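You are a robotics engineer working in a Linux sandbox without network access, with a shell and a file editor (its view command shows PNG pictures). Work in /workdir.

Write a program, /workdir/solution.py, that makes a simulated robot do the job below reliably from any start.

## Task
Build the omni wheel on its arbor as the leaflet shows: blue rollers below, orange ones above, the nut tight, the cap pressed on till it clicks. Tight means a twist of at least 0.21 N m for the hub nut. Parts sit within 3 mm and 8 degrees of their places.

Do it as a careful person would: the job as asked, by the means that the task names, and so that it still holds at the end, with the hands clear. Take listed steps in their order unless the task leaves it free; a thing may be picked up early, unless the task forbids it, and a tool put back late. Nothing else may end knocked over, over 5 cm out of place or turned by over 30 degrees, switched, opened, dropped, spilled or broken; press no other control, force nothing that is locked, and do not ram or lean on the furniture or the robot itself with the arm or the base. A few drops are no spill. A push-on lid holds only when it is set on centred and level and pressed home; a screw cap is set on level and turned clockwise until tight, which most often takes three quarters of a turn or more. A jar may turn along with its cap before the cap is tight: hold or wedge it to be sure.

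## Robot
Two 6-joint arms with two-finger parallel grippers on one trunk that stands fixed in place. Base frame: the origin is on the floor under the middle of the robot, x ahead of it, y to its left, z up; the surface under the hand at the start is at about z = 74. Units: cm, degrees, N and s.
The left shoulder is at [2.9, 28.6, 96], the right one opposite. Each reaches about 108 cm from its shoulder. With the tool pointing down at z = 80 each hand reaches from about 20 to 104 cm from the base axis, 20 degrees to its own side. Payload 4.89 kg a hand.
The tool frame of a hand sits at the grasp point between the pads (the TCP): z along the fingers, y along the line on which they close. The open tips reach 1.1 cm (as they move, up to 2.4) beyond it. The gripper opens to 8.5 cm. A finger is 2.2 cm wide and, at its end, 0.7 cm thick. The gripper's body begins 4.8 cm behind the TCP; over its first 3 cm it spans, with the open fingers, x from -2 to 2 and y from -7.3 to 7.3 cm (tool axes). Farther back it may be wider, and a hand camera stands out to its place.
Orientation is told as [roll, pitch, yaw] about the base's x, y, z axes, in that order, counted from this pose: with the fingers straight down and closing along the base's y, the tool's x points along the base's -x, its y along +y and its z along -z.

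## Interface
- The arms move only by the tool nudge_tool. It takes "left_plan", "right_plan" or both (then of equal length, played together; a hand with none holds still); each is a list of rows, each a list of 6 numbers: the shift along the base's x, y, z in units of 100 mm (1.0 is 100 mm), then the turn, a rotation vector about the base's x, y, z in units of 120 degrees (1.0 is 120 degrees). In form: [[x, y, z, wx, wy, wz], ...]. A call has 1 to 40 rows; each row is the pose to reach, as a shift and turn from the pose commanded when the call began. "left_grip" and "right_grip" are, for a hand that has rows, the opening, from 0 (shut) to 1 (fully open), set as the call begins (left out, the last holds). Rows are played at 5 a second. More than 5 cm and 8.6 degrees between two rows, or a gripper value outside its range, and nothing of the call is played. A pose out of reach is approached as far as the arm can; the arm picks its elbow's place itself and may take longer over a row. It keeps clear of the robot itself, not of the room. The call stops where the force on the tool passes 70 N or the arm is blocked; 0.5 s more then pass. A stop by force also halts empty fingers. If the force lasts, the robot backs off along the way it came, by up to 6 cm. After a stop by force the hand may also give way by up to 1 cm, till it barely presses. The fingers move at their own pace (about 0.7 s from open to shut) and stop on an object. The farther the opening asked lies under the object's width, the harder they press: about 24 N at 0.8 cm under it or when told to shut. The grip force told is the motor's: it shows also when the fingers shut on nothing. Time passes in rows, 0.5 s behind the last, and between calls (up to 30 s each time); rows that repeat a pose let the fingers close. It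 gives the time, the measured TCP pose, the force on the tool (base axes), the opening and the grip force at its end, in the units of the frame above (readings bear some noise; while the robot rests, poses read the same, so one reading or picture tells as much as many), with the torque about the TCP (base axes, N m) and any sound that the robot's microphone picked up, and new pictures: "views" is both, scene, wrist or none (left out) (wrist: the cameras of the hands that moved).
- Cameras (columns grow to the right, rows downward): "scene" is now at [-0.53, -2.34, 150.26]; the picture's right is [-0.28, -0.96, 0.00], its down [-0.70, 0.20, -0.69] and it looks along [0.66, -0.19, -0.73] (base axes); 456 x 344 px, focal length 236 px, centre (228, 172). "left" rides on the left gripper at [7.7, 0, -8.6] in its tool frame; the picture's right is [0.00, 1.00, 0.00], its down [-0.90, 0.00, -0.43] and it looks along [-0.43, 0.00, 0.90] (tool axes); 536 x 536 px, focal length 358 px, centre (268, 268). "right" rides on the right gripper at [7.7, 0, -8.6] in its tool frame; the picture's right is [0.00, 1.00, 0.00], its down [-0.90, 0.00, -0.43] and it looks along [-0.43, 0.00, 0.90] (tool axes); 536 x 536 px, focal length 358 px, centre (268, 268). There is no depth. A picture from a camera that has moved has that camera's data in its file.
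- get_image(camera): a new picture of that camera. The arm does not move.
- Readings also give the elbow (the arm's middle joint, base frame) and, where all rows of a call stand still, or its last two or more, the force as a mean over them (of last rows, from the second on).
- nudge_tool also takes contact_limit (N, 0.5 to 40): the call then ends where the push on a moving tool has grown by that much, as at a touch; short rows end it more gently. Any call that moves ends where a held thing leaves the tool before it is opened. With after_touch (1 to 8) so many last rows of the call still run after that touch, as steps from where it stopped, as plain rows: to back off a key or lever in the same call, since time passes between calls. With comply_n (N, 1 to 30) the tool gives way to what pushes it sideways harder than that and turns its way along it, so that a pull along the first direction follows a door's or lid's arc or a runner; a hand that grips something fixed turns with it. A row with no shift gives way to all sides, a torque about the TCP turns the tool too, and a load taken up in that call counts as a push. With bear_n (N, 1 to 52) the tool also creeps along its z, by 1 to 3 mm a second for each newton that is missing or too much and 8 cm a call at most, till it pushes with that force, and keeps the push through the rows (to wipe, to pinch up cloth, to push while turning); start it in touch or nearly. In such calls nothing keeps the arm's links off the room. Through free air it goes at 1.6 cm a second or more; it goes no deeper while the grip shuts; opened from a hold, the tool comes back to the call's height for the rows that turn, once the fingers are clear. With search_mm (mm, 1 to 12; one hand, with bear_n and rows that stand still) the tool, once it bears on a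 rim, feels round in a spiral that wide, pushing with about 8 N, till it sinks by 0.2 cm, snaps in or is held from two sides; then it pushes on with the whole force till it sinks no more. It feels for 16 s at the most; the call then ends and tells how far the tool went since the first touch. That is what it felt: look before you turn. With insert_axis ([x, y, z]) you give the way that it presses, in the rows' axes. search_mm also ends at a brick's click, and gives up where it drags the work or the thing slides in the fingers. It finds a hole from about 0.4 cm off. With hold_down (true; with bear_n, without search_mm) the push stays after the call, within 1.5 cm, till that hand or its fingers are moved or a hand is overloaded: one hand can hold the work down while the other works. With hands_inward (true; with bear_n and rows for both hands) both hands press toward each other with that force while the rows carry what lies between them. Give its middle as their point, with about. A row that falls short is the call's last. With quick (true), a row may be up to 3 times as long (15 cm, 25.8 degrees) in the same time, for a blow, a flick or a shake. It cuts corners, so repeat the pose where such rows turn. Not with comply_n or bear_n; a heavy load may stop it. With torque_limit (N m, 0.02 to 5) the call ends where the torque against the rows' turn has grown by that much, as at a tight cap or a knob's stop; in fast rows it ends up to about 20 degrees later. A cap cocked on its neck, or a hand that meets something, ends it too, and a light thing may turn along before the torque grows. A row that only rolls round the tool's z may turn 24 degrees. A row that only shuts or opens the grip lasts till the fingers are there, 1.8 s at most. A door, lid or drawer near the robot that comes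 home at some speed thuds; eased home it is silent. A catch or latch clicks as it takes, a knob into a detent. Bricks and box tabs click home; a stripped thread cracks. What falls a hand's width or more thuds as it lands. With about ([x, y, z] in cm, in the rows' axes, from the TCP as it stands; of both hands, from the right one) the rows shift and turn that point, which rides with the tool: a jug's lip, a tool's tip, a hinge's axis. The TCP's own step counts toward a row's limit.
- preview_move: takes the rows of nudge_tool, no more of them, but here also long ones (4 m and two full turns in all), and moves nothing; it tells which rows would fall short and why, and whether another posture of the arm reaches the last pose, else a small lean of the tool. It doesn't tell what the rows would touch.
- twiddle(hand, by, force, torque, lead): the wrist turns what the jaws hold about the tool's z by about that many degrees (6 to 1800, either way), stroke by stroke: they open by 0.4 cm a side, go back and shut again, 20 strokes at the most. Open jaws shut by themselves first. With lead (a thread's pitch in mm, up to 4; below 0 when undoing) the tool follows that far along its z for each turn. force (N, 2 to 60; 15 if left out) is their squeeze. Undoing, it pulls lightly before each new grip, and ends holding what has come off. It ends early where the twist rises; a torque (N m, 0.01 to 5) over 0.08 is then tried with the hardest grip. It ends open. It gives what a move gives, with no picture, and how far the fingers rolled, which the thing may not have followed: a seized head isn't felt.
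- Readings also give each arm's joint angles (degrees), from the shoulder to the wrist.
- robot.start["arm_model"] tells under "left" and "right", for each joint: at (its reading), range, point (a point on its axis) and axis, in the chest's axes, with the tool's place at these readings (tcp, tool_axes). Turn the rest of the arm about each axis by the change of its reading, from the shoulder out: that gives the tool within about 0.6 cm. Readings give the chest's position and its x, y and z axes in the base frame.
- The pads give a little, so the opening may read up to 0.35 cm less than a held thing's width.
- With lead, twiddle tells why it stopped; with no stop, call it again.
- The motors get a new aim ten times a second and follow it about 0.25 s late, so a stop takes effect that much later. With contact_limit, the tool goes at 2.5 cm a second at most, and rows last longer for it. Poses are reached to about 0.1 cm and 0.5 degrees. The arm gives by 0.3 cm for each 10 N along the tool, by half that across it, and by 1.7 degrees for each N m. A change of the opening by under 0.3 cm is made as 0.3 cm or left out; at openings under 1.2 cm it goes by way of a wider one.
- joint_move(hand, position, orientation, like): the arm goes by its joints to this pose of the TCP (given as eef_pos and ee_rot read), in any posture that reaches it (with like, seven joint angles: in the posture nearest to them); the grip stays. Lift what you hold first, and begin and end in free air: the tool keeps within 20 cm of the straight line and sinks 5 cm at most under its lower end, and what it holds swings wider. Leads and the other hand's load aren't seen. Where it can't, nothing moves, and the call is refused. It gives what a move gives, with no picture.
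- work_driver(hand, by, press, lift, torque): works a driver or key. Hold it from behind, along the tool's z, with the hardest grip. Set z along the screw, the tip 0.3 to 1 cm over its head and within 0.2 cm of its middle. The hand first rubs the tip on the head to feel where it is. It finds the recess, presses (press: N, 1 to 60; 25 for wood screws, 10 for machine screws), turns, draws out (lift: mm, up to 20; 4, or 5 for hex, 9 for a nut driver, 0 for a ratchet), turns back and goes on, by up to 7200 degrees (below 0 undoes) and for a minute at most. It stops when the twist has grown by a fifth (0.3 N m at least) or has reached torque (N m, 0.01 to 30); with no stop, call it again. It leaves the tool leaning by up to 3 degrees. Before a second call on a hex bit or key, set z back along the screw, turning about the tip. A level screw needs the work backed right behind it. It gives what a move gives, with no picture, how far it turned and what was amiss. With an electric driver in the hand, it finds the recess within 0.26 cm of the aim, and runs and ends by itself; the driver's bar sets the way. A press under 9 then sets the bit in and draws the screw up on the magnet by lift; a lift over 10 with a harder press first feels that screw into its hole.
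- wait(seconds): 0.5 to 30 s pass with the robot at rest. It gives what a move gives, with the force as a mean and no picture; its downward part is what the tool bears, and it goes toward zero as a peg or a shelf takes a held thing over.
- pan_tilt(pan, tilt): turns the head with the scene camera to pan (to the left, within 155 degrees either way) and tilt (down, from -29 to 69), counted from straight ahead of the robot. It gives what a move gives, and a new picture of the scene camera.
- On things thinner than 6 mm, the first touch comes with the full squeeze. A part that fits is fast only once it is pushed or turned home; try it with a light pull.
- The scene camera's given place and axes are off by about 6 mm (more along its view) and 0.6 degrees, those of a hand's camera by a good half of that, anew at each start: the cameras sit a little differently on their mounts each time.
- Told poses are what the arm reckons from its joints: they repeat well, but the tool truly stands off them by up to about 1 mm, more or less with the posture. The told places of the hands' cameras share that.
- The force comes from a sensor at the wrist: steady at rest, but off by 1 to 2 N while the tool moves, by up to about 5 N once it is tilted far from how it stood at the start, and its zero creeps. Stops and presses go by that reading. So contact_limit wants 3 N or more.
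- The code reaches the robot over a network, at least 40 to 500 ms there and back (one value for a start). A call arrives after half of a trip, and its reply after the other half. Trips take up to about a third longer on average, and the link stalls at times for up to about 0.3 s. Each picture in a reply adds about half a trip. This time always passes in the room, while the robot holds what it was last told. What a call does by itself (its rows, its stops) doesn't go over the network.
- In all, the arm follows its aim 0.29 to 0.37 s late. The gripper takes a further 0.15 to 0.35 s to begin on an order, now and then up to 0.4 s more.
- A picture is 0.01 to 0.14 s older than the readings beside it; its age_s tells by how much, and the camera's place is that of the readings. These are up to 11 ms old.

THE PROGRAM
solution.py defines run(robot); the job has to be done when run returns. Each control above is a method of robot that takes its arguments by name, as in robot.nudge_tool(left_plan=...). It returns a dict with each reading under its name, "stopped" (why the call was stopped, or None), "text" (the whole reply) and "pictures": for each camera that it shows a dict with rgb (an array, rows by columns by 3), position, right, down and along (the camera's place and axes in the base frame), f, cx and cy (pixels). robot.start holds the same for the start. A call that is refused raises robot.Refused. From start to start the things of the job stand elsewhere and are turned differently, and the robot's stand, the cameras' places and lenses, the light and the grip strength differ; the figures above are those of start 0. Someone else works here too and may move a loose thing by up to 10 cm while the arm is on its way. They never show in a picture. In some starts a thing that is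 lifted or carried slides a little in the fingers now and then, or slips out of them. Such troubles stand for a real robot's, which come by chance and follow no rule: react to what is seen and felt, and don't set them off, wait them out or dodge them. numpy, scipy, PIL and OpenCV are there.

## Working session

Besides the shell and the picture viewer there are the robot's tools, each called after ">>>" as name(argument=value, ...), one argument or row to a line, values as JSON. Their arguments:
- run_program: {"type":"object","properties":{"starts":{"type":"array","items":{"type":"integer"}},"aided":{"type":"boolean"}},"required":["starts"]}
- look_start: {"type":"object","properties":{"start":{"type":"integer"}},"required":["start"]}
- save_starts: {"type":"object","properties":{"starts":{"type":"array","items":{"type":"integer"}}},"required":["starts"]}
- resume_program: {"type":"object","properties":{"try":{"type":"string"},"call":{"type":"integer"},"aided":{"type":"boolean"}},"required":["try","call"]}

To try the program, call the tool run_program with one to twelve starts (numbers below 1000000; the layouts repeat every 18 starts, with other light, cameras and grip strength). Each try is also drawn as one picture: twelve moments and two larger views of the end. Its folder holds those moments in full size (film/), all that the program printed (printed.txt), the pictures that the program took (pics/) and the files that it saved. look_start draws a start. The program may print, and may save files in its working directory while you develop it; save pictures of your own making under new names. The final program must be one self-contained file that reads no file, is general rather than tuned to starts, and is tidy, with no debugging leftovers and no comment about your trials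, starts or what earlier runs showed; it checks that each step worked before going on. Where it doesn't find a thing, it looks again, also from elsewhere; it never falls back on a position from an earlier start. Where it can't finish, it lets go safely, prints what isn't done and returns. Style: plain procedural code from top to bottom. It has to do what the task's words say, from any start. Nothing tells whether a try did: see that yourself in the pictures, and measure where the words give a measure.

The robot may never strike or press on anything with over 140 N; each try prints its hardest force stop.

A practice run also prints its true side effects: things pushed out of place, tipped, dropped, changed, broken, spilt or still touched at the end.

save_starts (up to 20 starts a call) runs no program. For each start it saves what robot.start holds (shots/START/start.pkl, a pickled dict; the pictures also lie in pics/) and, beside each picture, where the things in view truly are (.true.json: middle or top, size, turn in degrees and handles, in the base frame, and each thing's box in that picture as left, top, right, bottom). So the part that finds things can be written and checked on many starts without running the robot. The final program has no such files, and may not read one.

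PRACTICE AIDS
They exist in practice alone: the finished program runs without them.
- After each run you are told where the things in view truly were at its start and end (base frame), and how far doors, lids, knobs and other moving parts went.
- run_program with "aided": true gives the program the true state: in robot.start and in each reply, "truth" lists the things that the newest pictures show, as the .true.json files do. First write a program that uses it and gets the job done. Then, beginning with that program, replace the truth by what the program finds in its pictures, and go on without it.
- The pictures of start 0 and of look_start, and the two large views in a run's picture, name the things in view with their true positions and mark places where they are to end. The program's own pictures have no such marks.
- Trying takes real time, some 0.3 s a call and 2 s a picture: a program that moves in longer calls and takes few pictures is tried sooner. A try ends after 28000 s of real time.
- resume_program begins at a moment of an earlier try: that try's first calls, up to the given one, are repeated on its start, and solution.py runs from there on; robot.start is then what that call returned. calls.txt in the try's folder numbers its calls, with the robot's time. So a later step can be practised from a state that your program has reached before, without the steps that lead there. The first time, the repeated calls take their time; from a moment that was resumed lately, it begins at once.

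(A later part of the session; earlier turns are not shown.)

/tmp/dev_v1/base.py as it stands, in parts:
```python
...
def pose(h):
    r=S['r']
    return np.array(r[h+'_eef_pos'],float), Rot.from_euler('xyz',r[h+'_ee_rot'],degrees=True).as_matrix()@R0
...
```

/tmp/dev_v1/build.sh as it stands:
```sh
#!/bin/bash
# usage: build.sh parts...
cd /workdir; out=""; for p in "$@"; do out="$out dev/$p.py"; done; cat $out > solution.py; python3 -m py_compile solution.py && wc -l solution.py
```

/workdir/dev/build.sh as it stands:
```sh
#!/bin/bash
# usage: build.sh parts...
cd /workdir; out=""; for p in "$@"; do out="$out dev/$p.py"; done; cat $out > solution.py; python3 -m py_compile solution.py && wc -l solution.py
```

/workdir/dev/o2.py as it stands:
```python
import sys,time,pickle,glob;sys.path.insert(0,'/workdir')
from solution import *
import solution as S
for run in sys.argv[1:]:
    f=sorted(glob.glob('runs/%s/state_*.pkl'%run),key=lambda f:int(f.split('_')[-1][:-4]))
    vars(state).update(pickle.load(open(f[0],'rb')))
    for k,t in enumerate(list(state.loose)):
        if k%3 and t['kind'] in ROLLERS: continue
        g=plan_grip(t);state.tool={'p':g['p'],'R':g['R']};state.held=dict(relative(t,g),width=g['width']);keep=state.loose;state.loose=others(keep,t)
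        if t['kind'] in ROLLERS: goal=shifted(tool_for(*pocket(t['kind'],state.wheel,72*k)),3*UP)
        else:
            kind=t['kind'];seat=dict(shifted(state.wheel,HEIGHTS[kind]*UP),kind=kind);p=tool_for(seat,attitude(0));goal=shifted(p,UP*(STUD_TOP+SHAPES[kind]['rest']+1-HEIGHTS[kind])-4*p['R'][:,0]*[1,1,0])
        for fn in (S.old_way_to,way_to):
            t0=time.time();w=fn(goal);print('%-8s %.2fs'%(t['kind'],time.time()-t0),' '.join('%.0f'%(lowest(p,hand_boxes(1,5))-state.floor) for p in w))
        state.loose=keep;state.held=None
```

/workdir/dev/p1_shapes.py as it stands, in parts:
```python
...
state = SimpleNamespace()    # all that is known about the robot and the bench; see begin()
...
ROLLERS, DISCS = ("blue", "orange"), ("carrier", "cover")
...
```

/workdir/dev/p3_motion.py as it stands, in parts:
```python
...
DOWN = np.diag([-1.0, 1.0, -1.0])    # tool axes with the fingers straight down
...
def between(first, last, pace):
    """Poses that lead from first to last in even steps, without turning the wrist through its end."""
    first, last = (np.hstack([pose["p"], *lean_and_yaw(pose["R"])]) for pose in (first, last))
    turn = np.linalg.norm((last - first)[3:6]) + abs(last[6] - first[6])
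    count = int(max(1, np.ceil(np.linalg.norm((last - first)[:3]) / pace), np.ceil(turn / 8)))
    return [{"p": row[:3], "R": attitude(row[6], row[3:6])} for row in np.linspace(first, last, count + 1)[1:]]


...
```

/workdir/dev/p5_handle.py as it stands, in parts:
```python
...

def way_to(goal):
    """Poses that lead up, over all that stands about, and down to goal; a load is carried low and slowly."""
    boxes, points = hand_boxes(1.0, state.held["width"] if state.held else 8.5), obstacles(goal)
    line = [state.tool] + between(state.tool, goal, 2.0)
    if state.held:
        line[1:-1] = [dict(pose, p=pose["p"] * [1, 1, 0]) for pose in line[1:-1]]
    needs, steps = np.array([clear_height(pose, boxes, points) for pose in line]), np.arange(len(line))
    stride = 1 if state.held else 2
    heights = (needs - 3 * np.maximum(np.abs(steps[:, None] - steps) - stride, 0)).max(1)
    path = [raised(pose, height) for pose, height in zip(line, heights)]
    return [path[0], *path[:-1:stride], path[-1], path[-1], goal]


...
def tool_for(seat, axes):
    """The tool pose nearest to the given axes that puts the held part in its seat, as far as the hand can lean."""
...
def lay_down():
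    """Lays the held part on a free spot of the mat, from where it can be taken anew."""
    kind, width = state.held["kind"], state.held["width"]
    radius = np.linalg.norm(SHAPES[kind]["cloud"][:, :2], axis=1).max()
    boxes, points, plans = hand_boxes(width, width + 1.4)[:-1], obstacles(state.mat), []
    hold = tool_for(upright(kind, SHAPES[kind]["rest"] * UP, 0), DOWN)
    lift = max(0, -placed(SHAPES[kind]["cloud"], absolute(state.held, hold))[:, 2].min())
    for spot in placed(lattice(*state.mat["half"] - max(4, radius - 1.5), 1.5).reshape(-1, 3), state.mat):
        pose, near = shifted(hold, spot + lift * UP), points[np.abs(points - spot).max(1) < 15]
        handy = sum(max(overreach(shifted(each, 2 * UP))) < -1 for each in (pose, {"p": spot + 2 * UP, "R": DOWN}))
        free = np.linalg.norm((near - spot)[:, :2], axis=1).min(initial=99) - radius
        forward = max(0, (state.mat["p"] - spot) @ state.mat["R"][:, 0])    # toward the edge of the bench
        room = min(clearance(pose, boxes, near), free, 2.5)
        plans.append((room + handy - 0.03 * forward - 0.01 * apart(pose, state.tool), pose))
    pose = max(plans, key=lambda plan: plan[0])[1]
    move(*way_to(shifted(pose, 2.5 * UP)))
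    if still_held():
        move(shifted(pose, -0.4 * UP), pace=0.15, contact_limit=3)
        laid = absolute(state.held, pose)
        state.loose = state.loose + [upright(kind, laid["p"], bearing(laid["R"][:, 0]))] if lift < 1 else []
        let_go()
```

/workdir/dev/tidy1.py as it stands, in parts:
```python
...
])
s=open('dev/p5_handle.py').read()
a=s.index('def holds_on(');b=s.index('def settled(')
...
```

>>> run_program(
  starts=[2,3,4,5,6,7,8,11],
)

```text
start 2: the program ran to its end; ended at 1195 s after 585 calls; force stops 0; side effects: omni blue on the floor; omni orange on the floor; omni orange on the floor; picture: runs/033_start2/film.png
truly, at the start (base frame, cm): middle carrier middle [87.8, 12.3, 75.2], turned 74.0 degrees; wheel cover middle [85.2, -37.1, 75.0], turned 17.0 degrees; blue roller middle [61.1, 3.7, 75.2], turned 159.0 degrees; blue roller middle [77.1, -23.8, 75.2], turned 17.0 degrees; blue roller middle [59.8, -26.7, 75.2], turned 39.0 degrees; blue roller middle [56.6, -36.7, 75.2], turned -123.0 degrees; blue roller middle [62.2, -14.1, 75.2], turned -100.0 degrees; orange roller middle [56.6, -2.0, 75.2], turned 102.0 degrees; orange roller middle [85.6, -1.2, 75.2], turned 173.0 degrees; orange roller middle [72.1, -44.3, 75.0], turned -10.0 degrees; orange roller middle [69.3, -11.8, 75.7], turned -41.0 degrees; orange roller middle [75.8, -38.1, 75.2], turned -96.0 degrees; hub washer middle [61.0, -7.5, 75.5], turned -90.0 degrees; hub nut middle [78.9, 1.5, 74.7], turned -41.0 degrees; hub cap middle [90.4, -23.3, 74.9], turned 134.0 degrees; lower carrier middle [80.6, -14.5, 80.1], turned -90.0 degrees
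truly, at the end (base frame, cm): middle carrier middle [87.8, 12.3, 75.2], turned 74.0 degrees; wheel cover middle [85.2, -37.1, 75.0], turned 17.0 degrees; blue roller middle [74.0, 4.7, 75.2], turned 52.0 degrees; blue roller middle [68.8, -8.3, 75.8], turned 39.0 degrees; blue roller middle [69.5, 23.3, 75.1], turned -104.0 degrees; blue roller middle [73.0, -14.4, 75.2], turned 106.0 degrees; orange roller middle [39.0, 11.3, 1.0], turned -60.0 degrees; orange roller middle [5.3, -29.2, 1.0], turned -163.0 degrees; orange roller middle [68.0, 5.7, 75.7], turned -21.0 degrees; orange roller middle [70.0, -11.2, 75.7], turned -49.0 degrees; orange roller middle [65.3, -25.5, 75.4], turned 2.0 degrees; hub washer middle [61.1, -7.5, 75.5], turned -86.0 degrees; hub nut middle [78.9, 1.5, 74.7], turned -41.0 degrees; hub cap middle [90.4, -23.3, 74.9], turned 134.0 degrees; cooling fan middle [63.5, 53.5, 77.0], turned -90.0 degrees; network module middle [66.5, 36.5, 75.8], turned -90.0 degrees
The blue roller has slipped out of the fingers.
done

start 3: the program ran to its end; ended at 1176 s after 581 calls; force stops 0; side effects: omni orange on the floor; omni orange on the floor; omni orange on the floor; omni orange on the floor; picture: runs/033_start3/film.png
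truly, at the start (base frame, cm): middle carrier middle [82.6, 3.4, 75.2], turned -72.0 degrees; wheel cover middle [83.1, -46.8, 75.0], turned 13.0 degrees; blue roller middle [61.4, -27.3, 75.2], turned 32.0 degrees; blue roller middle [61.9, -9.7, 75.2], turned -53.0 degrees; blue roller middle [78.6, -11.5, 75.2], turned -5.0 degrees; blue roller middle [80.8, -35.9, 75.2], turned 128.0 degrees; blue roller middle [62.4, -0.7, 75.2], turned -168.0 degrees; orange roller middle [65.0, -44.5, 75.2], turned 107.0 degrees; orange roller middle [61.1, -37.8, 75.2], turned 3.0 degrees; orange roller middle [72.5, -40.3, 75.4], turned 26.0 degrees; orange roller middle [58.0, -49.5, 75.2], turned 175.0 degrees; orange roller middle [64.8, -50.7, 75.2], turned 134.0 degrees; hub washer middle [61.0, -17.5, 75.5], turned -90.0 degrees; hub nut middle [89.9, -29.1, 74.7], turned 166.0 degrees; hub cap middle [86.3, -36.5, 74.9], turned 47.0 degrees; network module middle [66.5, 26.5, 75.8], turned -90.0 degrees
truly, at the end (base frame, cm): middle carrier middle [82.6, 3.4, 75.2], turned -72.0 degrees; wheel cover middle [83.1, -46.8, 75.0], turned 13.0 degrees; blue roller middle [68.3, -7.8, 75.7], turned -148.0 degrees; blue roller middle [64.8, -41.5, 75.2], turned -73.0 degrees; blue roller middle [69.2, -9.8, 75.7], turned -139.0 degrees; blue roller middle [70.0, -4.8, 75.7], turned 175.0 degrees; orange roller middle [38.7, -12.8, 1.5], turned 9.0 degrees; orange roller middle [34.9, -50.9, 1.5], turned 13.0 degrees; hub washer middle [61.0, -17.5, 75.5], turned -90.0 degrees; cooling fan middle [63.5, 43.5, 77.0], turned -90.0 degrees; network module middle [66.5, 26.5, 75.8], turned -90.0 degrees; lower carrier middle [80.6, -24.5, 80.1], turned -90.0 degrees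; blade fuse middle [73.5, 20.0, 75.9], turned -90.0 degrees; processor module middle [73.0, 26.5, 75.8], turned -90.0 degrees; stepper driver middle [66.5, 60.5, 76.1], turned -90.0 degrees; blade fuse middle [80.5, 20.0, 75.9], turned -90.0 degrees
done

start 4: the program ran to its end; ended at 1089 s after 577 calls; force stops 0; side effects: omni blue on the floor; omni orange on the floor; picture: runs/033_start4/film.png
truly, at the start (base frame, cm): middle carrier middle [88.8, 14.3, 75.2], turned 159.0 degrees; wheel cover middle [79.7, -43.1, 75.0], turned 89.0 degrees; blue roller middle [61.2, -16.5, 75.2], turned 92.0 degrees; blue roller middle [71.3, 13.8, 75.2], turned -26.0 degrees; blue roller middle [60.7, -2.0, 75.2], turned 178.0 degrees; blue roller middle [87.4, 4.0, 75.2], turned -171.0 degrees; blue roller middle [61.1, 3.3, 75.2], turned -174.0 degrees; orange roller middle [82.8, -1.7, 75.2], turned 53.0 degrees; orange roller middle [60.9, -33.0, 75.2], turned 15.0 degrees; orange roller middle [90.3, -19.0, 75.2], turned -143.0 degrees; orange roller middle [69.8, -14.9, 75.2], turned 160.0 degrees; orange roller middle [87.8, -31.7, 75.2], turned 146.0 degrees; hub washer middle [61.0, -7.5, 75.5], turned -90.0 degrees; hub nut middle [80.1, -26.0, 74.7], turned 19.0 degrees; hub cap middle [77.8, -4.1, 74.9], turned -48.0 degrees; network module middle [66.5, 36.5, 75.8], turned -90.0 degrees
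truly, at the end (base frame, cm): middle carrier middle [88.8, 14.3, 75.2], turned 159.0 degrees; blue roller middle [67.9, 0.4, 76.4], turned 163.0 degrees; blue roller middle [68.9, 2.6, 75.7], turned -152.0 degrees; blue roller middle [69.6, -20.5, 75.7], turned 123.0 degrees; blue roller middle [69.6, -7.9, 75.7], turned 170.0 degrees; blue roller middle [41.3, -12.4, 1.5], turned -29.0 degrees; orange roller middle [78.0, 22.1, 75.0], turned -42.0 degrees; orange roller middle [86.1, -2.6, 75.2], turned -72.0 degrees; hub washer middle [61.0, -7.5, 75.5], turned -90.0 degrees; hub cap middle [77.8, -4.1, 74.9], turned -48.0 degrees; network module middle [66.5, 36.5, 75.8], turned -90.0 degrees; cooling fan middle [63.5, 53.5, 77.0], turned -90.0 degrees; processor module middle [73.0, 36.5, 75.8], turned -90.0 degrees; blade fuse middle [73.5, 30.0, 75.9], turned -90.0 degrees; lower carrier middle [80.6, -14.5, 80.1], turned -90.0 degrees; plug-in relay middle [80.5, 36.5, 76.1], turned -90.0 degrees
The orange roller has slipped out of the fingers.
The orange roller has slipped out of the fingers.
The orange roller has slipped out of the fingers.
The orange roller has slipped out of the fingers.
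done

start 5: the program ran to its end; ended at 1107 s after 576 calls; force stops 0; side effects: omni blue on the floor; omni blue on the floor; omni blue on the floor; omni orange on the floor; picture: runs/033_start5/film.png
truly, at the start (base frame, cm): middle carrier middle [84.8, -10.2, 75.2], turned 175.0 degrees; wheel cover middle [85.7, -39.1, 75.0], turned 159.0 degrees; blue roller middle [63.7, -26.6, 75.2], turned 91.0 degrees; blue roller middle [59.4, -7.7, 75.2], turned -146.0 degrees; blue roller middle [75.3, -9.1, 75.2], turned -78.0 degrees; blue roller middle [80.5, -0.3, 75.2], turned 139.0 degrees; blue roller middle [59.0, -27.0, 75.2], turned 6.0 degrees; orange roller middle [60.7, -50.5, 75.2], turned 158.0 degrees; orange roller middle [89.6, -25.1, 75.2], turned -159.0 degrees; orange roller middle [75.1, -38.8, 75.2], turned 120.0 degrees; orange roller middle [61.7, -40.0, 75.2], turned 105.0 degrees; orange roller middle [80.7, -52.7, 75.2], turned 115.0 degrees; hub washer middle [61.0, -17.5, 75.5], turned -90.0 degrees; hub nut middle [60.7, -1.0, 74.7], turned 148.0 degrees; hub cap middle [60.8, -33.8, 74.9], turned -110.0 degrees
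truly, at the end (base frame, cm): middle carrier middle [84.8, -10.2, 75.2], turned 175.0 degrees; wheel cover middle [85.7, -39.1, 75.0], turned 159.0 degrees; blue roller middle [31.5, 4.8, 1.5], turned 117.0 degrees; blue roller middle [35.0, -59.7, 1.0], turned -71.0 degrees; blue roller middle [68.8, -5.0, 75.7], turned -54.0 degrees; blue roller middle [41.5, -4.0, 1.0], turned -36.0 degrees; blue roller middle [69.4, -9.1, 75.7], turned 91.0 degrees; orange roller middle [73.6, -22.2, 75.2], turned -31.0 degrees; orange roller middle [69.0, -19.9, 75.8], turned 145.0 degrees; hub washer middle [61.0, -17.5, 75.5], turned -90.0 degrees; hub nut middle [60.7, -1.0, 74.7], turned 148.0 degrees; hub cap middle [60.8, -33.8, 74.9], turned -110.0 degrees; lower carrier middle [80.6, -24.5, 80.1], turned -90.0 degrees; blade fuse middle [73.5, 20.0, 75.9], turned -90.0 degrees; blade fuse middle [80.5, 20.0, 75.9], turned -90.0 degrees; cooling fan middle [63.5, 43.5, 77.0], turned -90.0 degrees
The orange roller could not be taken where it was seen last.
The orange roller has slipped out of the fingers.
The orange roller has slipped out of the fingers.
done

start 6: the program ran to its end; ended at 1095 s after 577 calls; force stops 0; side effects: omni blue on the floor; omni blue on the floor; omni blue on the floor; omni blue on the floor; omni blue on the floor; omni orange on the floor; picture: runs/033_start6/film.png
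truly, at the start (base frame, cm): middle carrier middle [82.7, 7.6, 75.2], turned -30.0 degrees; wheel cover middle [84.4, -32.9, 75.0], turned -100.0 degrees; blue roller middle [57.0, 4.3, 75.2], turned -4.0 degrees; blue roller middle [62.9, -1.1, 75.2], turned -122.0 degrees; blue roller middle [63.3, -19.2, 75.2], turned 100.0 degrees; blue roller middle [89.5, -7.7, 75.2], turned -67.0 degrees; blue roller middle [61.4, -39.3, 75.2], turned 62.0 degrees; orange roller middle [60.9, -26.0, 75.2], turned -17.0 degrees; orange roller middle [77.7, -4.6, 75.2], turned -13.0 degrees; orange roller middle [74.5, -26.6, 75.2], turned 32.0 degrees; orange roller middle [58.5, -15.7, 75.2], turned 80.0 degrees; orange roller middle [75.4, -35.2, 75.2], turned -92.0 degrees; hub washer middle [61.0, -7.5, 75.5], turned -90.0 degrees; hub nut middle [68.5, 13.8, 74.7], turned 95.0 degrees; hub cap middle [89.5, -18.1, 74.9], turned -54.0 degrees; blade fuse middle [73.5, 30.0, 75.9], turned -90.0 degrees
truly, at the end (base frame, cm): middle carrier middle [82.7, 7.6, 75.2], turned -30.0 degrees; wheel cover middle [84.4, -32.9, 75.0], turned -100.0 degrees; blue roller middle [56.7, -32.5, 1.0], turned 24.0 degrees; blue roller middle [34.9, 17.3, 1.0], turned -23.0 degrees; blue roller middle [34.3, 1.0, 1.0], turned 144.0 degrees; blue roller middle [49.9, -45.5, 1.0], turned 138.0 degrees; orange roller middle [68.9, -27.1, 75.7], turned 116.0 degrees; orange roller middle [54.8, -32.2, 75.5], turned -158.0 degrees; orange roller middle [59.2, -23.0, 75.2], turned -3.0 degrees; orange roller middle [46.1, 20.2, 1.0], turned 91.0 degrees; orange roller middle [77.3, 11.1, 75.2], turned -131.0 degrees; hub washer middle [61.0, -7.4, 75.5], turned -91.0 degrees; hub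 nut middle [68.5, 13.8, 74.7], turned 97.0 degrees; cooling fan middle [63.5, 53.5, 77.0], turned -90.0 degrees; network module middle [66.5, 36.5, 75.8], turned -90.0 degrees; lower carrier middle [80.6, -14.5, 80.1], turned -89.0 degrees
The orange roller could not be taken where it was seen last.
done

start 7: the program ran to its end; ended at 1367 s after 600 calls; force stops 0; side effects: omni blue on the floor; omni blue on the floor; omni orange on the floor; picture: runs/033_start7/film.png
truly, at the start (base frame, cm): middle carrier middle [77.5, 7.0, 75.2], turned 126.0 degrees; wheel cover middle [79.0, -39.3, 75.0], turned 14.0 degrees; blue roller middle [55.3, -20.4, 75.2], turned 38.0 degrees; blue roller middle [57.6, 11.6, 75.2], turned 157.0 degrees; blue roller middle [85.0, -18.7, 75.2], turned -3.0 degrees; blue roller middle [70.7, -4.1, 75.2], turned 170.0 degrees; blue roller middle [64.2, 13.8, 75.2], turned 68.0 degrees; orange roller middle [82.6, -26.5, 75.2], turned 142.0 degrees; orange roller middle [58.7, 3.3, 75.2], turned 106.0 degrees; orange roller middle [55.9, -35.2, 75.2], turned 9.0 degrees; orange roller middle [67.9, -30.5, 75.3], turned -20.0 degrees; orange roller middle [54.2, -28.5, 75.2], turned 178.0 degrees; hub washer middle [56.0, -7.5, 75.5], turned -90.0 degrees; hub nut middle [59.1, -2.8, 74.7], turned -130.0 degrees; hub cap middle [83.1, -4.7, 74.9], turned 33.0 degrees; lower carrier middle [75.6, -14.5, 80.1], turned -90.0 degrees
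truly, at the end (base frame, cm): middle carrier middle [77.5, 7.0, 75.2], turned 126.0 degrees; wheel cover middle [79.0, -39.3, 75.0], turned 14.0 degrees; blue roller middle [73.7, -26.5, 75.2], turned 26.0 degrees; blue roller middle [68.4, -9.4, 75.2], turned -52.0 degrees; blue roller middle [63.9, 4.3, 75.8], turned 156.0 degrees; blue roller middle [50.2, -16.6, 1.5], turned -60.0 degrees; orange roller middle [40.0, 30.3, 1.0], turned 166.0 degrees; orange roller middle [64.9, 6.2, 75.7], turned 129.0 degrees; orange roller middle [63.7, -19.8, 75.7], turned -90.0 degrees; hub washer middle [56.0, -7.5, 75.5], turned -90.0 degrees; hub nut middle [59.1, -2.8, 74.7], turned -130.0 degrees; hub cap middle [83.1, -4.7, 74.9], turned 33.0 degrees; network module middle [61.5, 36.5, 75.8], turned -90.0 degrees; cooling fan middle [58.5, 53.5, 77.0], turned -90.0 degrees; processor module middle [68.0, 36.5, 75.8], turned -90.0 degrees; blade fuse middle [68.5, 30.0, 75.9], turned -90.0 degrees
done

start 8: the program ran to its end; ended at 1066 s after 573 calls; force stops 0; side effects: omni blue on the floor; omni blue on the floor; omni orange on the floor; omni orange on the floor; omni orange on the floor; picture: runs/033_start8/film.png
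truly, at the start (base frame, cm): middle carrier middle [81.2, 2.3, 75.2], turned -17.0 degrees; wheel cover middle [84.0, -42.9, 75.0], turned -117.0 degrees; blue roller middle [57.6, -21.3, 75.2], turned 97.0 degrees; blue roller middle [58.3, 0.4, 75.2], turned 44.0 degrees; blue roller middle [89.7, -30.3, 75.2], turned 81.0 degrees; blue roller middle [70.3, -18.5, 75.2], turned 173.0 degrees; orange roller middle [70.4, -12.8, 75.7], turned -153.0 degrees; orange roller middle [63.7, -23.3, 75.2], turned -27.0 degrees; orange roller middle [73.6, -42.0, 75.2], turned 73.0 degrees; orange roller middle [54.9, -31.0, 75.0], turned 104.0 degrees; orange roller middle [60.9, -40.3, 75.2], turned 159.0 degrees; hub washer middle [61.0, -12.5, 75.5], turned -90.0 degrees; hub nut middle [89.3, -23.5, 74.7], turned -79.0 degrees; hub cap middle [84.2, -30.0, 74.9], turned -144.0 degrees; blade fuse middle [73.5, 25.0, 75.9], turned -90.0 degrees; network module middle [66.5, 31.5, 75.8], turned -90.0 degrees
truly, at the end (base frame, cm): middle carrier middle [81.2, 2.3, 75.2], turned -17.0 degrees; wheel cover middle [84.0, -42.9, 75.0], turned -117.0 degrees; blue roller middle [69.6, -4.9, 75.7], turned 59.0 degrees; blue roller middle [68.2, -8.7, 75.7], turned 171.0 degrees; blue roller middle [68.5, 0.6, 75.7], turned 114.0 degrees; blue roller middle [53.3, -35.1, 1.0], turned 3.0 degrees; blue roller middle [42.9, -42.6, 1.0], turned -140.0 degrees; orange roller middle [70.4, -12.8, 75.7], turned -153.0 degrees; orange roller middle [49.5, -21.4, 1.0], turned -109.0 degrees; orange roller middle [39.4, 11.9, 1.0], turned 112.0 degrees; orange roller middle [36.1, -20.1, 1.0], turned -98.0 degrees; hub washer middle [61.0, -12.5, 75.5], turned -90.0 degrees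; hub nut middle [89.3, -23.5, 74.7], turned -79.0 degrees; hub cap middle [84.2, -30.0, 74.9], turned -144.0 degrees; cooling fan middle [63.5, 48.5, 77.0], turned -90.0 degrees; lower carrier middle [80.6, -19.5, 80.1], turned -90.0 degrees
The orange roller could not be taken where it was seen last.
The blue roller has slipped out of the fingers.
The blue roller has slipped out of the fingers.
done

start 11: the program ran to its end; ended at 1146 s after 572 calls; force stops 0; side effects: omni blue on the floor; omni blue on the floor; omni orange on the floor; picture: runs/033_start11/film.png
truly, at the start (base frame, cm): middle carrier middle [83.7, 8.2, 75.2], turned -56.0 degrees; wheel cover middle [84.5, -36.3, 75.0], turned 73.0 degrees; blue roller middle [88.9, -23.7, 75.2], turned 122.0 degrees; blue roller middle [80.8, -25.7, 75.2], turned -78.0 degrees; blue roller middle [61.0, -25.4, 75.2], turned -162.0 degrees; blue roller middle [63.5, 8.8, 75.2], turned -99.0 degrees; orange roller middle [61.5, -38.0, 75.2], turned -160.0 degrees; orange roller middle [73.7, -29.7, 75.2], turned -143.0 degrees; orange roller middle [60.7, -12.1, 75.2], turned 9.0 degrees; orange roller middle [59.5, -18.9, 75.2], turned -87.0 degrees; orange roller middle [61.0, -31.4, 75.2], turned -81.0 degrees; hub washer middle [61.0, -7.5, 75.5], turned -90.0 degrees; hub nut middle [90.4, -13.9, 74.7], turned 145.0 degrees; hub cap middle [57.1, -30.1, 74.9], turned -63.0 degrees; network module middle [66.5, 36.5, 75.8], turned -90.0 degrees; blade fuse middle [73.5, 30.0, 75.9], turned -90.0 degrees
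truly, at the end (base frame, cm): middle carrier middle [83.7, 8.2, 75.2], turned -56.0 degrees; wheel cover middle [84.5, -36.3, 75.0], turned 73.0 degrees; blue roller middle [63.6, -4.0, 75.2], turned 46.0 degrees; blue roller middle [88.1, -26.9, 75.2], turned -38.0 degrees; blue roller middle [49.1, 16.9, 1.0], turned -99.0 degrees; blue roller middle [37.6, -37.2, 1.0], turned -157.0 degrees; orange roller middle [64.7, -7.9, 75.2], turned 142.0 degrees; orange roller middle [69.6, 4.4, 75.7], turned 49.0 degrees; hub washer middle [60.9, -7.6, 75.5], turned -88.0 degrees; hub nut middle [90.4, -13.9, 74.7], turned 145.0 degrees; cooling fan middle [63.5, 53.5, 77.0], turned -90.0 degrees; network module middle [66.5, 36.5, 75.8], turned -90.0 degrees; lower carrier middle [80.6, -14.5, 80.1], turned -90.0 degrees; blade fuse middle [73.5, 30.0, 75.9], turned -90.0 degrees; processor module middle [73.0, 36.5, 75.8], turned -90.0 degrees; blade fuse middle [80.5, 30.0, 75.9], turned -90.0 degrees
The blue roller could not be taken where it was seen last.
The blue roller has slipped out of the fingers.
The blue roller has slipped out of the fingers.
The orange roller has slipped out of the fingers.
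done
```

```bash
cd /workdir; cat > dev/s14.py <<'EOF'
import glob,re,sys,ast,numpy as np,collections
R=collections.defaultdict(list)
for d in sorted(glob.glob('runs/%s_start*'%sys.argv[1])):
    for l in open(d+'/log.txt'):
        m=re.search(r'#(\d+) DROPTEST2 (\d+) (\S+) at (\[.*?\]) thud (\w+) new (.*)',l)
        if not m: continue
        at=ast.literal_eval(m[4]);new=np.array(ast.literal_eval(m[6])).reshape(-1,3)
        R[int(m[2]),float(m[3])].append((at[0],len(new)==0,new[:,0].min() if len(new) else -99,m[5]=='True'))
for k,v in sorted(R.items()):
    v=np.array(v);print(k,'n',len(v),'not found',int(v[:,1].sum()),'ended x<-15',int(((v[:,2]<-15)&(v[:,2]>-90)).sum()),'thud',int(v[:,3].sum()),'lost at x',np.sort(v[v[:,1]>0,0]).round(1))
EOF
python3 dev/s14.py 033
```

```text
(0, 4.6) n 61 not found 2 ended x<-15 4 thud 2 lost at x [-10.8  -8.5]
(0, 11.0) n 61 not found 12 ended x<-15 4 thud 44 lost at x [-12.2 -12.2 -12.1 -12.1 -12.  -11.8 -11.8 -11.4 -11.4 -10.9 -10.8  -8.3]
(45, 4.6) n 29 not found 2 ended x<-15 4 thud 2 lost at x [-9.9 -9.6]
(90, 4.6) n 58 not found 9 ended x<-15 2 thud 9 lost at x [-12.  -11.9 -11.8 -11.8 -11.7 -11.6 -11.5 -10.7 -10.5]
(90, 11.0) n 31 not found 7 ended x<-15 1 thud 22 lost at x [-12.5 -12.5 -12.4 -12.  -10.8 -10.5  -9.8]
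```

```bash
cd /workdir; python3 - <<'EOF'
def sub(path,a,b):
    t=open(path).read(); assert t.count(a)==1,(path,a,t.count(a)); open(path,'w').write(t.replace(a,b))
f='dev/p5_handle.py'
sub(f,'''def way_to(goal):
''','''def forward(place):
    """How far a place lies in front of the mat's middle, toward the edge of the bench."""
    return max(0.0, (state.mat["p"] - place) @ state.mat["R"][:, 0])


def course_to(goal):
    """Close poses from the tool's to goal. In front, a roller is held end on to the edge, lest it fall and roll off."""
    line = [state.tool] + between(state.tool, goal, 2.0)
    if state.held and state.held["kind"] in ROLLERS:
        end_on = tool_for(state.mat, DOWN)["R"]
        front = [dict(pose, R=end_on) for pose in line if forward(pose["p"]) > 2]
        line = line[:1]
        for station in front[:1] + front[-1:] + [goal]:
            line += between(line[-1], station, 2.0)
    return line


def way_to(goal):
''')
sub(f,'''    line = [state.tool] + between(state.tool, goal, 2.0)
    if state.held:
        line[1:-1]''','''    line = course_to(goal)
    if state.held:
        line[1:-1]''')
sub(f,'''        forward = max(0, (state.mat["p"] - spot) @ state.mat["R"][:, 0])    # toward the edge of the bench
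''','')
sub(f,'0.03 * forward -','0.03 * forward(spot) -')
EOF
dev/build.sh p1_shapes p2_vision p3_motion p4_survey p5_handle p6_build xc old_way; awk 'length>120' dev/p5_handle.py; sed -n '/^def raised/,/^def backed/p' dev/p5_handle.py
sed -i "s|print('%-8s %.2fs'%(t\['kind'\],time.time()-t0),' '.join('%.0f'%(lowest(p,hand_boxes(1,5))-state.floor) for p in w))|print('%-7s'%t['kind'],' '.join('%.0f/%.0f/%.0f'%(relative(p,state.mat)['p'][0],lowest(p,hand_boxes(1,5))-state.floor,lean_and_yaw(p['R'])[1]) for p in w))|; s|(S.old_way_to,way_to)|(way_to,)|; s|k%3 and|k%2 and|" dev/o2.py; python3 dev/o2.py 027_start70 027_start74 | grep -e blue -e orange
```

```text
1352 solution.py
def raised(pose, height):
    pose = shifted(pose, UP * max(0.0, height - pose["p"][2]))
    return within_reach(pose, pose["p"])


def clear_height(pose, boxes, points):
    """The least height, from the pose's own up, at which the hand passes over the points."""
    points = points[np.linalg.norm((points - pose["p"])[:, :2], axis=1) < 20]
    for height in state.floor + np.arange(5.5, 21):
        over = raised(pose, height)
        if lowest(over, boxes) > state.floor + HEADROOM and clearance(over, boxes, points) > 1.3:
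            break
    return over["p"][2]


def forward(place):
    """How far a place lies in front of the mat's middle, toward the edge of the bench."""
    return max(0.0, (state.mat["p"] - place) @ state.mat["R"][:, 0])


def course_to(goal):
    """Close poses from the tool's to goal. In front, a roller is held end on to the edge, lest it fall and roll off."""
    line = [state.tool] + between(state.tool, goal, 2.0)
    if state.held and state.held["kind"] in ROLLERS:
        end_on = tool_for(state.mat, DOWN)["R"]
        front = [dict(pose, R=end_on) for pose in line if forward(pose["p"]) > 2]
        line = line[:1]
        for station in front[:1] + front[-1:] + [goal]:
            line += between(line[-1], station, 2.0)
    return line


def way_to(goal):
    """Poses that lead up, over all that stands about, and down to goal; a load is carried low and slowly."""
    boxes, points = hand_boxes(1.0, state.held["width"] if state.held else 8.5), obstacles(goal)
    line = course_to(goal)
    if state.held:
        line[1:-1] = [dict(pose, p=pose["p"] * [1, 1, 0]) for pose in line[1:-1]]
    needs, steps = np.array([clear_height(pose, boxes, points) for pose in line]), np.arange(len(line))
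    stride = 1 if state.held else 2
    heights = (needs - 3 * np.maximum(np.abs(steps[:, None] - steps) - stride, 0)).max(1)
    path = [raised(pose, height) for pose, height in zip(line, heights)]
    return [path[0], *path[:-1:stride], path[-1], path[-1], goal]


def backed(pose, distance):
blue    -5/3/11 -5/3/11 -5/3/8 -5/3/5 -5/3/3 -5/3/0 -4/5/0 -2/5/0 -1/6/-6 0/8/-12 2/11/-18 3/11/-24 4/11/-30 6/11/-36 7/11/-42 9/11/-48 10/9/-54 10/9/-54 10/5/-54
blue    10/3/-22 10/3/-22 9/3/-15 9/3/-8 8/3/-1 7/3/6 7/3/13 6/3/20 6/3/27 5/3/34 5/3/41 4/3/48 4/5/55 3/6/62 3/6/69 2/6/76 1/6/83 1/6/90 1/6/90 1/5/90
blue    0/4/-9 0/4/-9 1/4/-1 1/4/6 1/4/13 2/4/20 2/4/28 3/4/35 3/4/42 4/4/49 4/4/57 5/4/64 5/3/71 6/5/78 6/5/86 7/5/93 7/8/100 8/11/108 8/11/115 8/11/122 9/11/129 9/12/137 10/9/144 10/9/144 10/5/144
orange  -6/4/-1 -6/4/-1 -6/4/-8 -6/4/-16 -6/4/-23 -6/4/-31 -6/4/-38 -6/4/-45 -6/4/-53 -6/4/-60 -6/4/-68 -6/4/-75 -6/4/-83 -6/4/-90 -5/4/-90 -4/5/-90 -3/6/-90 -2/8/-87 -0/10/-84 1/11/-81 2/11/-78 3/11/-75 4/8/-72 4/8/-72 4/5/-72
orange  -8/3/38 -8/3/38 -8/3/32 -8/3/25 -8/3/19 -8/4/13 -8/4/6 -8/4/-0 -7/4/-0 -6/4/-0 -5/4/-0 -4/4/-0 -4/4/-0 -3/4/-0 -2/4/-2 -1/3/-5 -0/3/-7 1/3/-9 2/3/-11 3/5/-14 3/5/-16 4/5/-18 4/5/-18 4/5/-18
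orange  -11/3/-41 -11/3/-41 -11/3/-35 -11/3/-29 -11/3/-23 -11/3/-17 -11/3/-12 -11/3/-6 -11/3/-0 -10/3/-0 -9/3/-0 -7/3/-0 -6/3/-0 -5/3/-0 -4/3/-0 -2/3/-0 -1/3/-5 0/4/-11 1/5/-16 3/7/-22 4/10/-27 5/11/-32 6/11/-38 7/11/-43 9/11/-49 10/10/-54 10/10/-54 10/5/-54
blue    -14/4/-21 -14/4/-21 -14/4/-14 -14/4/-7 -14/4/-0 -12/4/-0 -10/4/-0 -9/4/-0 -7/4/-0 -6/4/-0 -4/4/-0 -3/4/-0 -1/4/-6 0/3/-12 2/4/-18 3/5/-24 4/6/-30 6/6/-36 7/6/-42 8/6/-48 10/6/-54 10/6/-54 10/5/-54
blue    -15/4/39 -15/4/39 -15/4/31 -15/4/23 -15/4/15 -15/4/8 -15/4/0 -14/4/0 -12/4/0 -11/4/0 -9/4/0 -8/4/0 -6/4/0 -5/4/0 -3/6/0 -2/6/0 -2/6/7 -2/5/14 -1/5/21 -1/5/28 -1/5/35 -1/5/41 -0/5/48 -0/5/55 -0/5/62 0/5/69 0/5/76 1/5/83 1/5/90 1/5/90 1/5/90
blue    -18/3/58 -18/3/58 -18/3/50 -18/3/43 -18/3/36 -18/3/29 -18/3/22 -18/4/14 -18/4/7 -18/4/0 -17/4/0 -15/4/0 -13/4/0 -12/4/0 -10/4/0 -9/4/0 -7/4/0 -6/4/0 -4/4/0 -3/4/0 -1/4/6 0/3/12 2/4/18 3/5/24 4/6/30 6/6/36 7/6/42 8/6/48 10/6/54 10/6/54 10/5/54
orange  -5/4/50 -5/4/50 -5/4/42 -5/4/34 -5/4/27 -5/4/19 -5/4/11 -5/4/3 -5/4/-5 -5/4/-12 -5/4/-20 -5/4/-28 -5/4/-36 -5/4/-43 -5/4/-51 -5/4/-59 -5/4/-67 -5/4/-74 -5/4/-82 -5/4/-90 -4/6/-90 -2/6/-90 -1/6/-86 1/5/-81 3/5/-77 4/5/-72 4/5/-72 4/5/-72
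orange  11/3/-7 11/3/-7 10/3/-8 10/4/-9 9/5/-10 8/7/-11 8/10/-13 7/11/-14 6/11/-15 6/11/-16 5/11/-17 4/10/-18 4/10/-18 4/5/-18
orange  -3/3/-9 -3/3/-9 -3/3/-6 -3/3/-3 -3/3/-0 -3/3/-0 -2/3/-3 -1/3/-6 -1/3/-9 0/3/-12 1/3/-15 2/3/-18 2/3/-21 3/3/-24 4/3/-27 4/3/-30 5/5/-33 6/6/-36 6/8/-39 7/11/-42 8/11/-45 8/11/-48 9/11/-51 10/10/-54 10/10/-54 10/5/-54
```

```bash
cd /workdir; cat dev/build.sh; dev/build.sh p1_shapes p2_vision p3_motion p4_survey p5_handle p6_build; wc solution.py; awk 'length>120' solution.py | wc -l; python3 -m py_compile solution.py && echo ok; ls runs | tail -20
```

```text
#!/bin/bash
# usage: build.sh parts...
cd /workdir; out=""; for p in "$@"; do out="$out dev/$p.py"; done; cat $out > solution.py; python3 -m py_compile solution.py && wc -l solution.py
1321 solution.py
 1321  8509 64926 solution.py
0
ok
032_start19
032_start20
032_start21
032_start22
032_start23
032_start24
032_start25
032_start26
032_start27
032_start28
032_start29
032_start30
033_start11
033_start2
033_start3
033_start4
033_start5
033_start6
033_start7
033_start8
```

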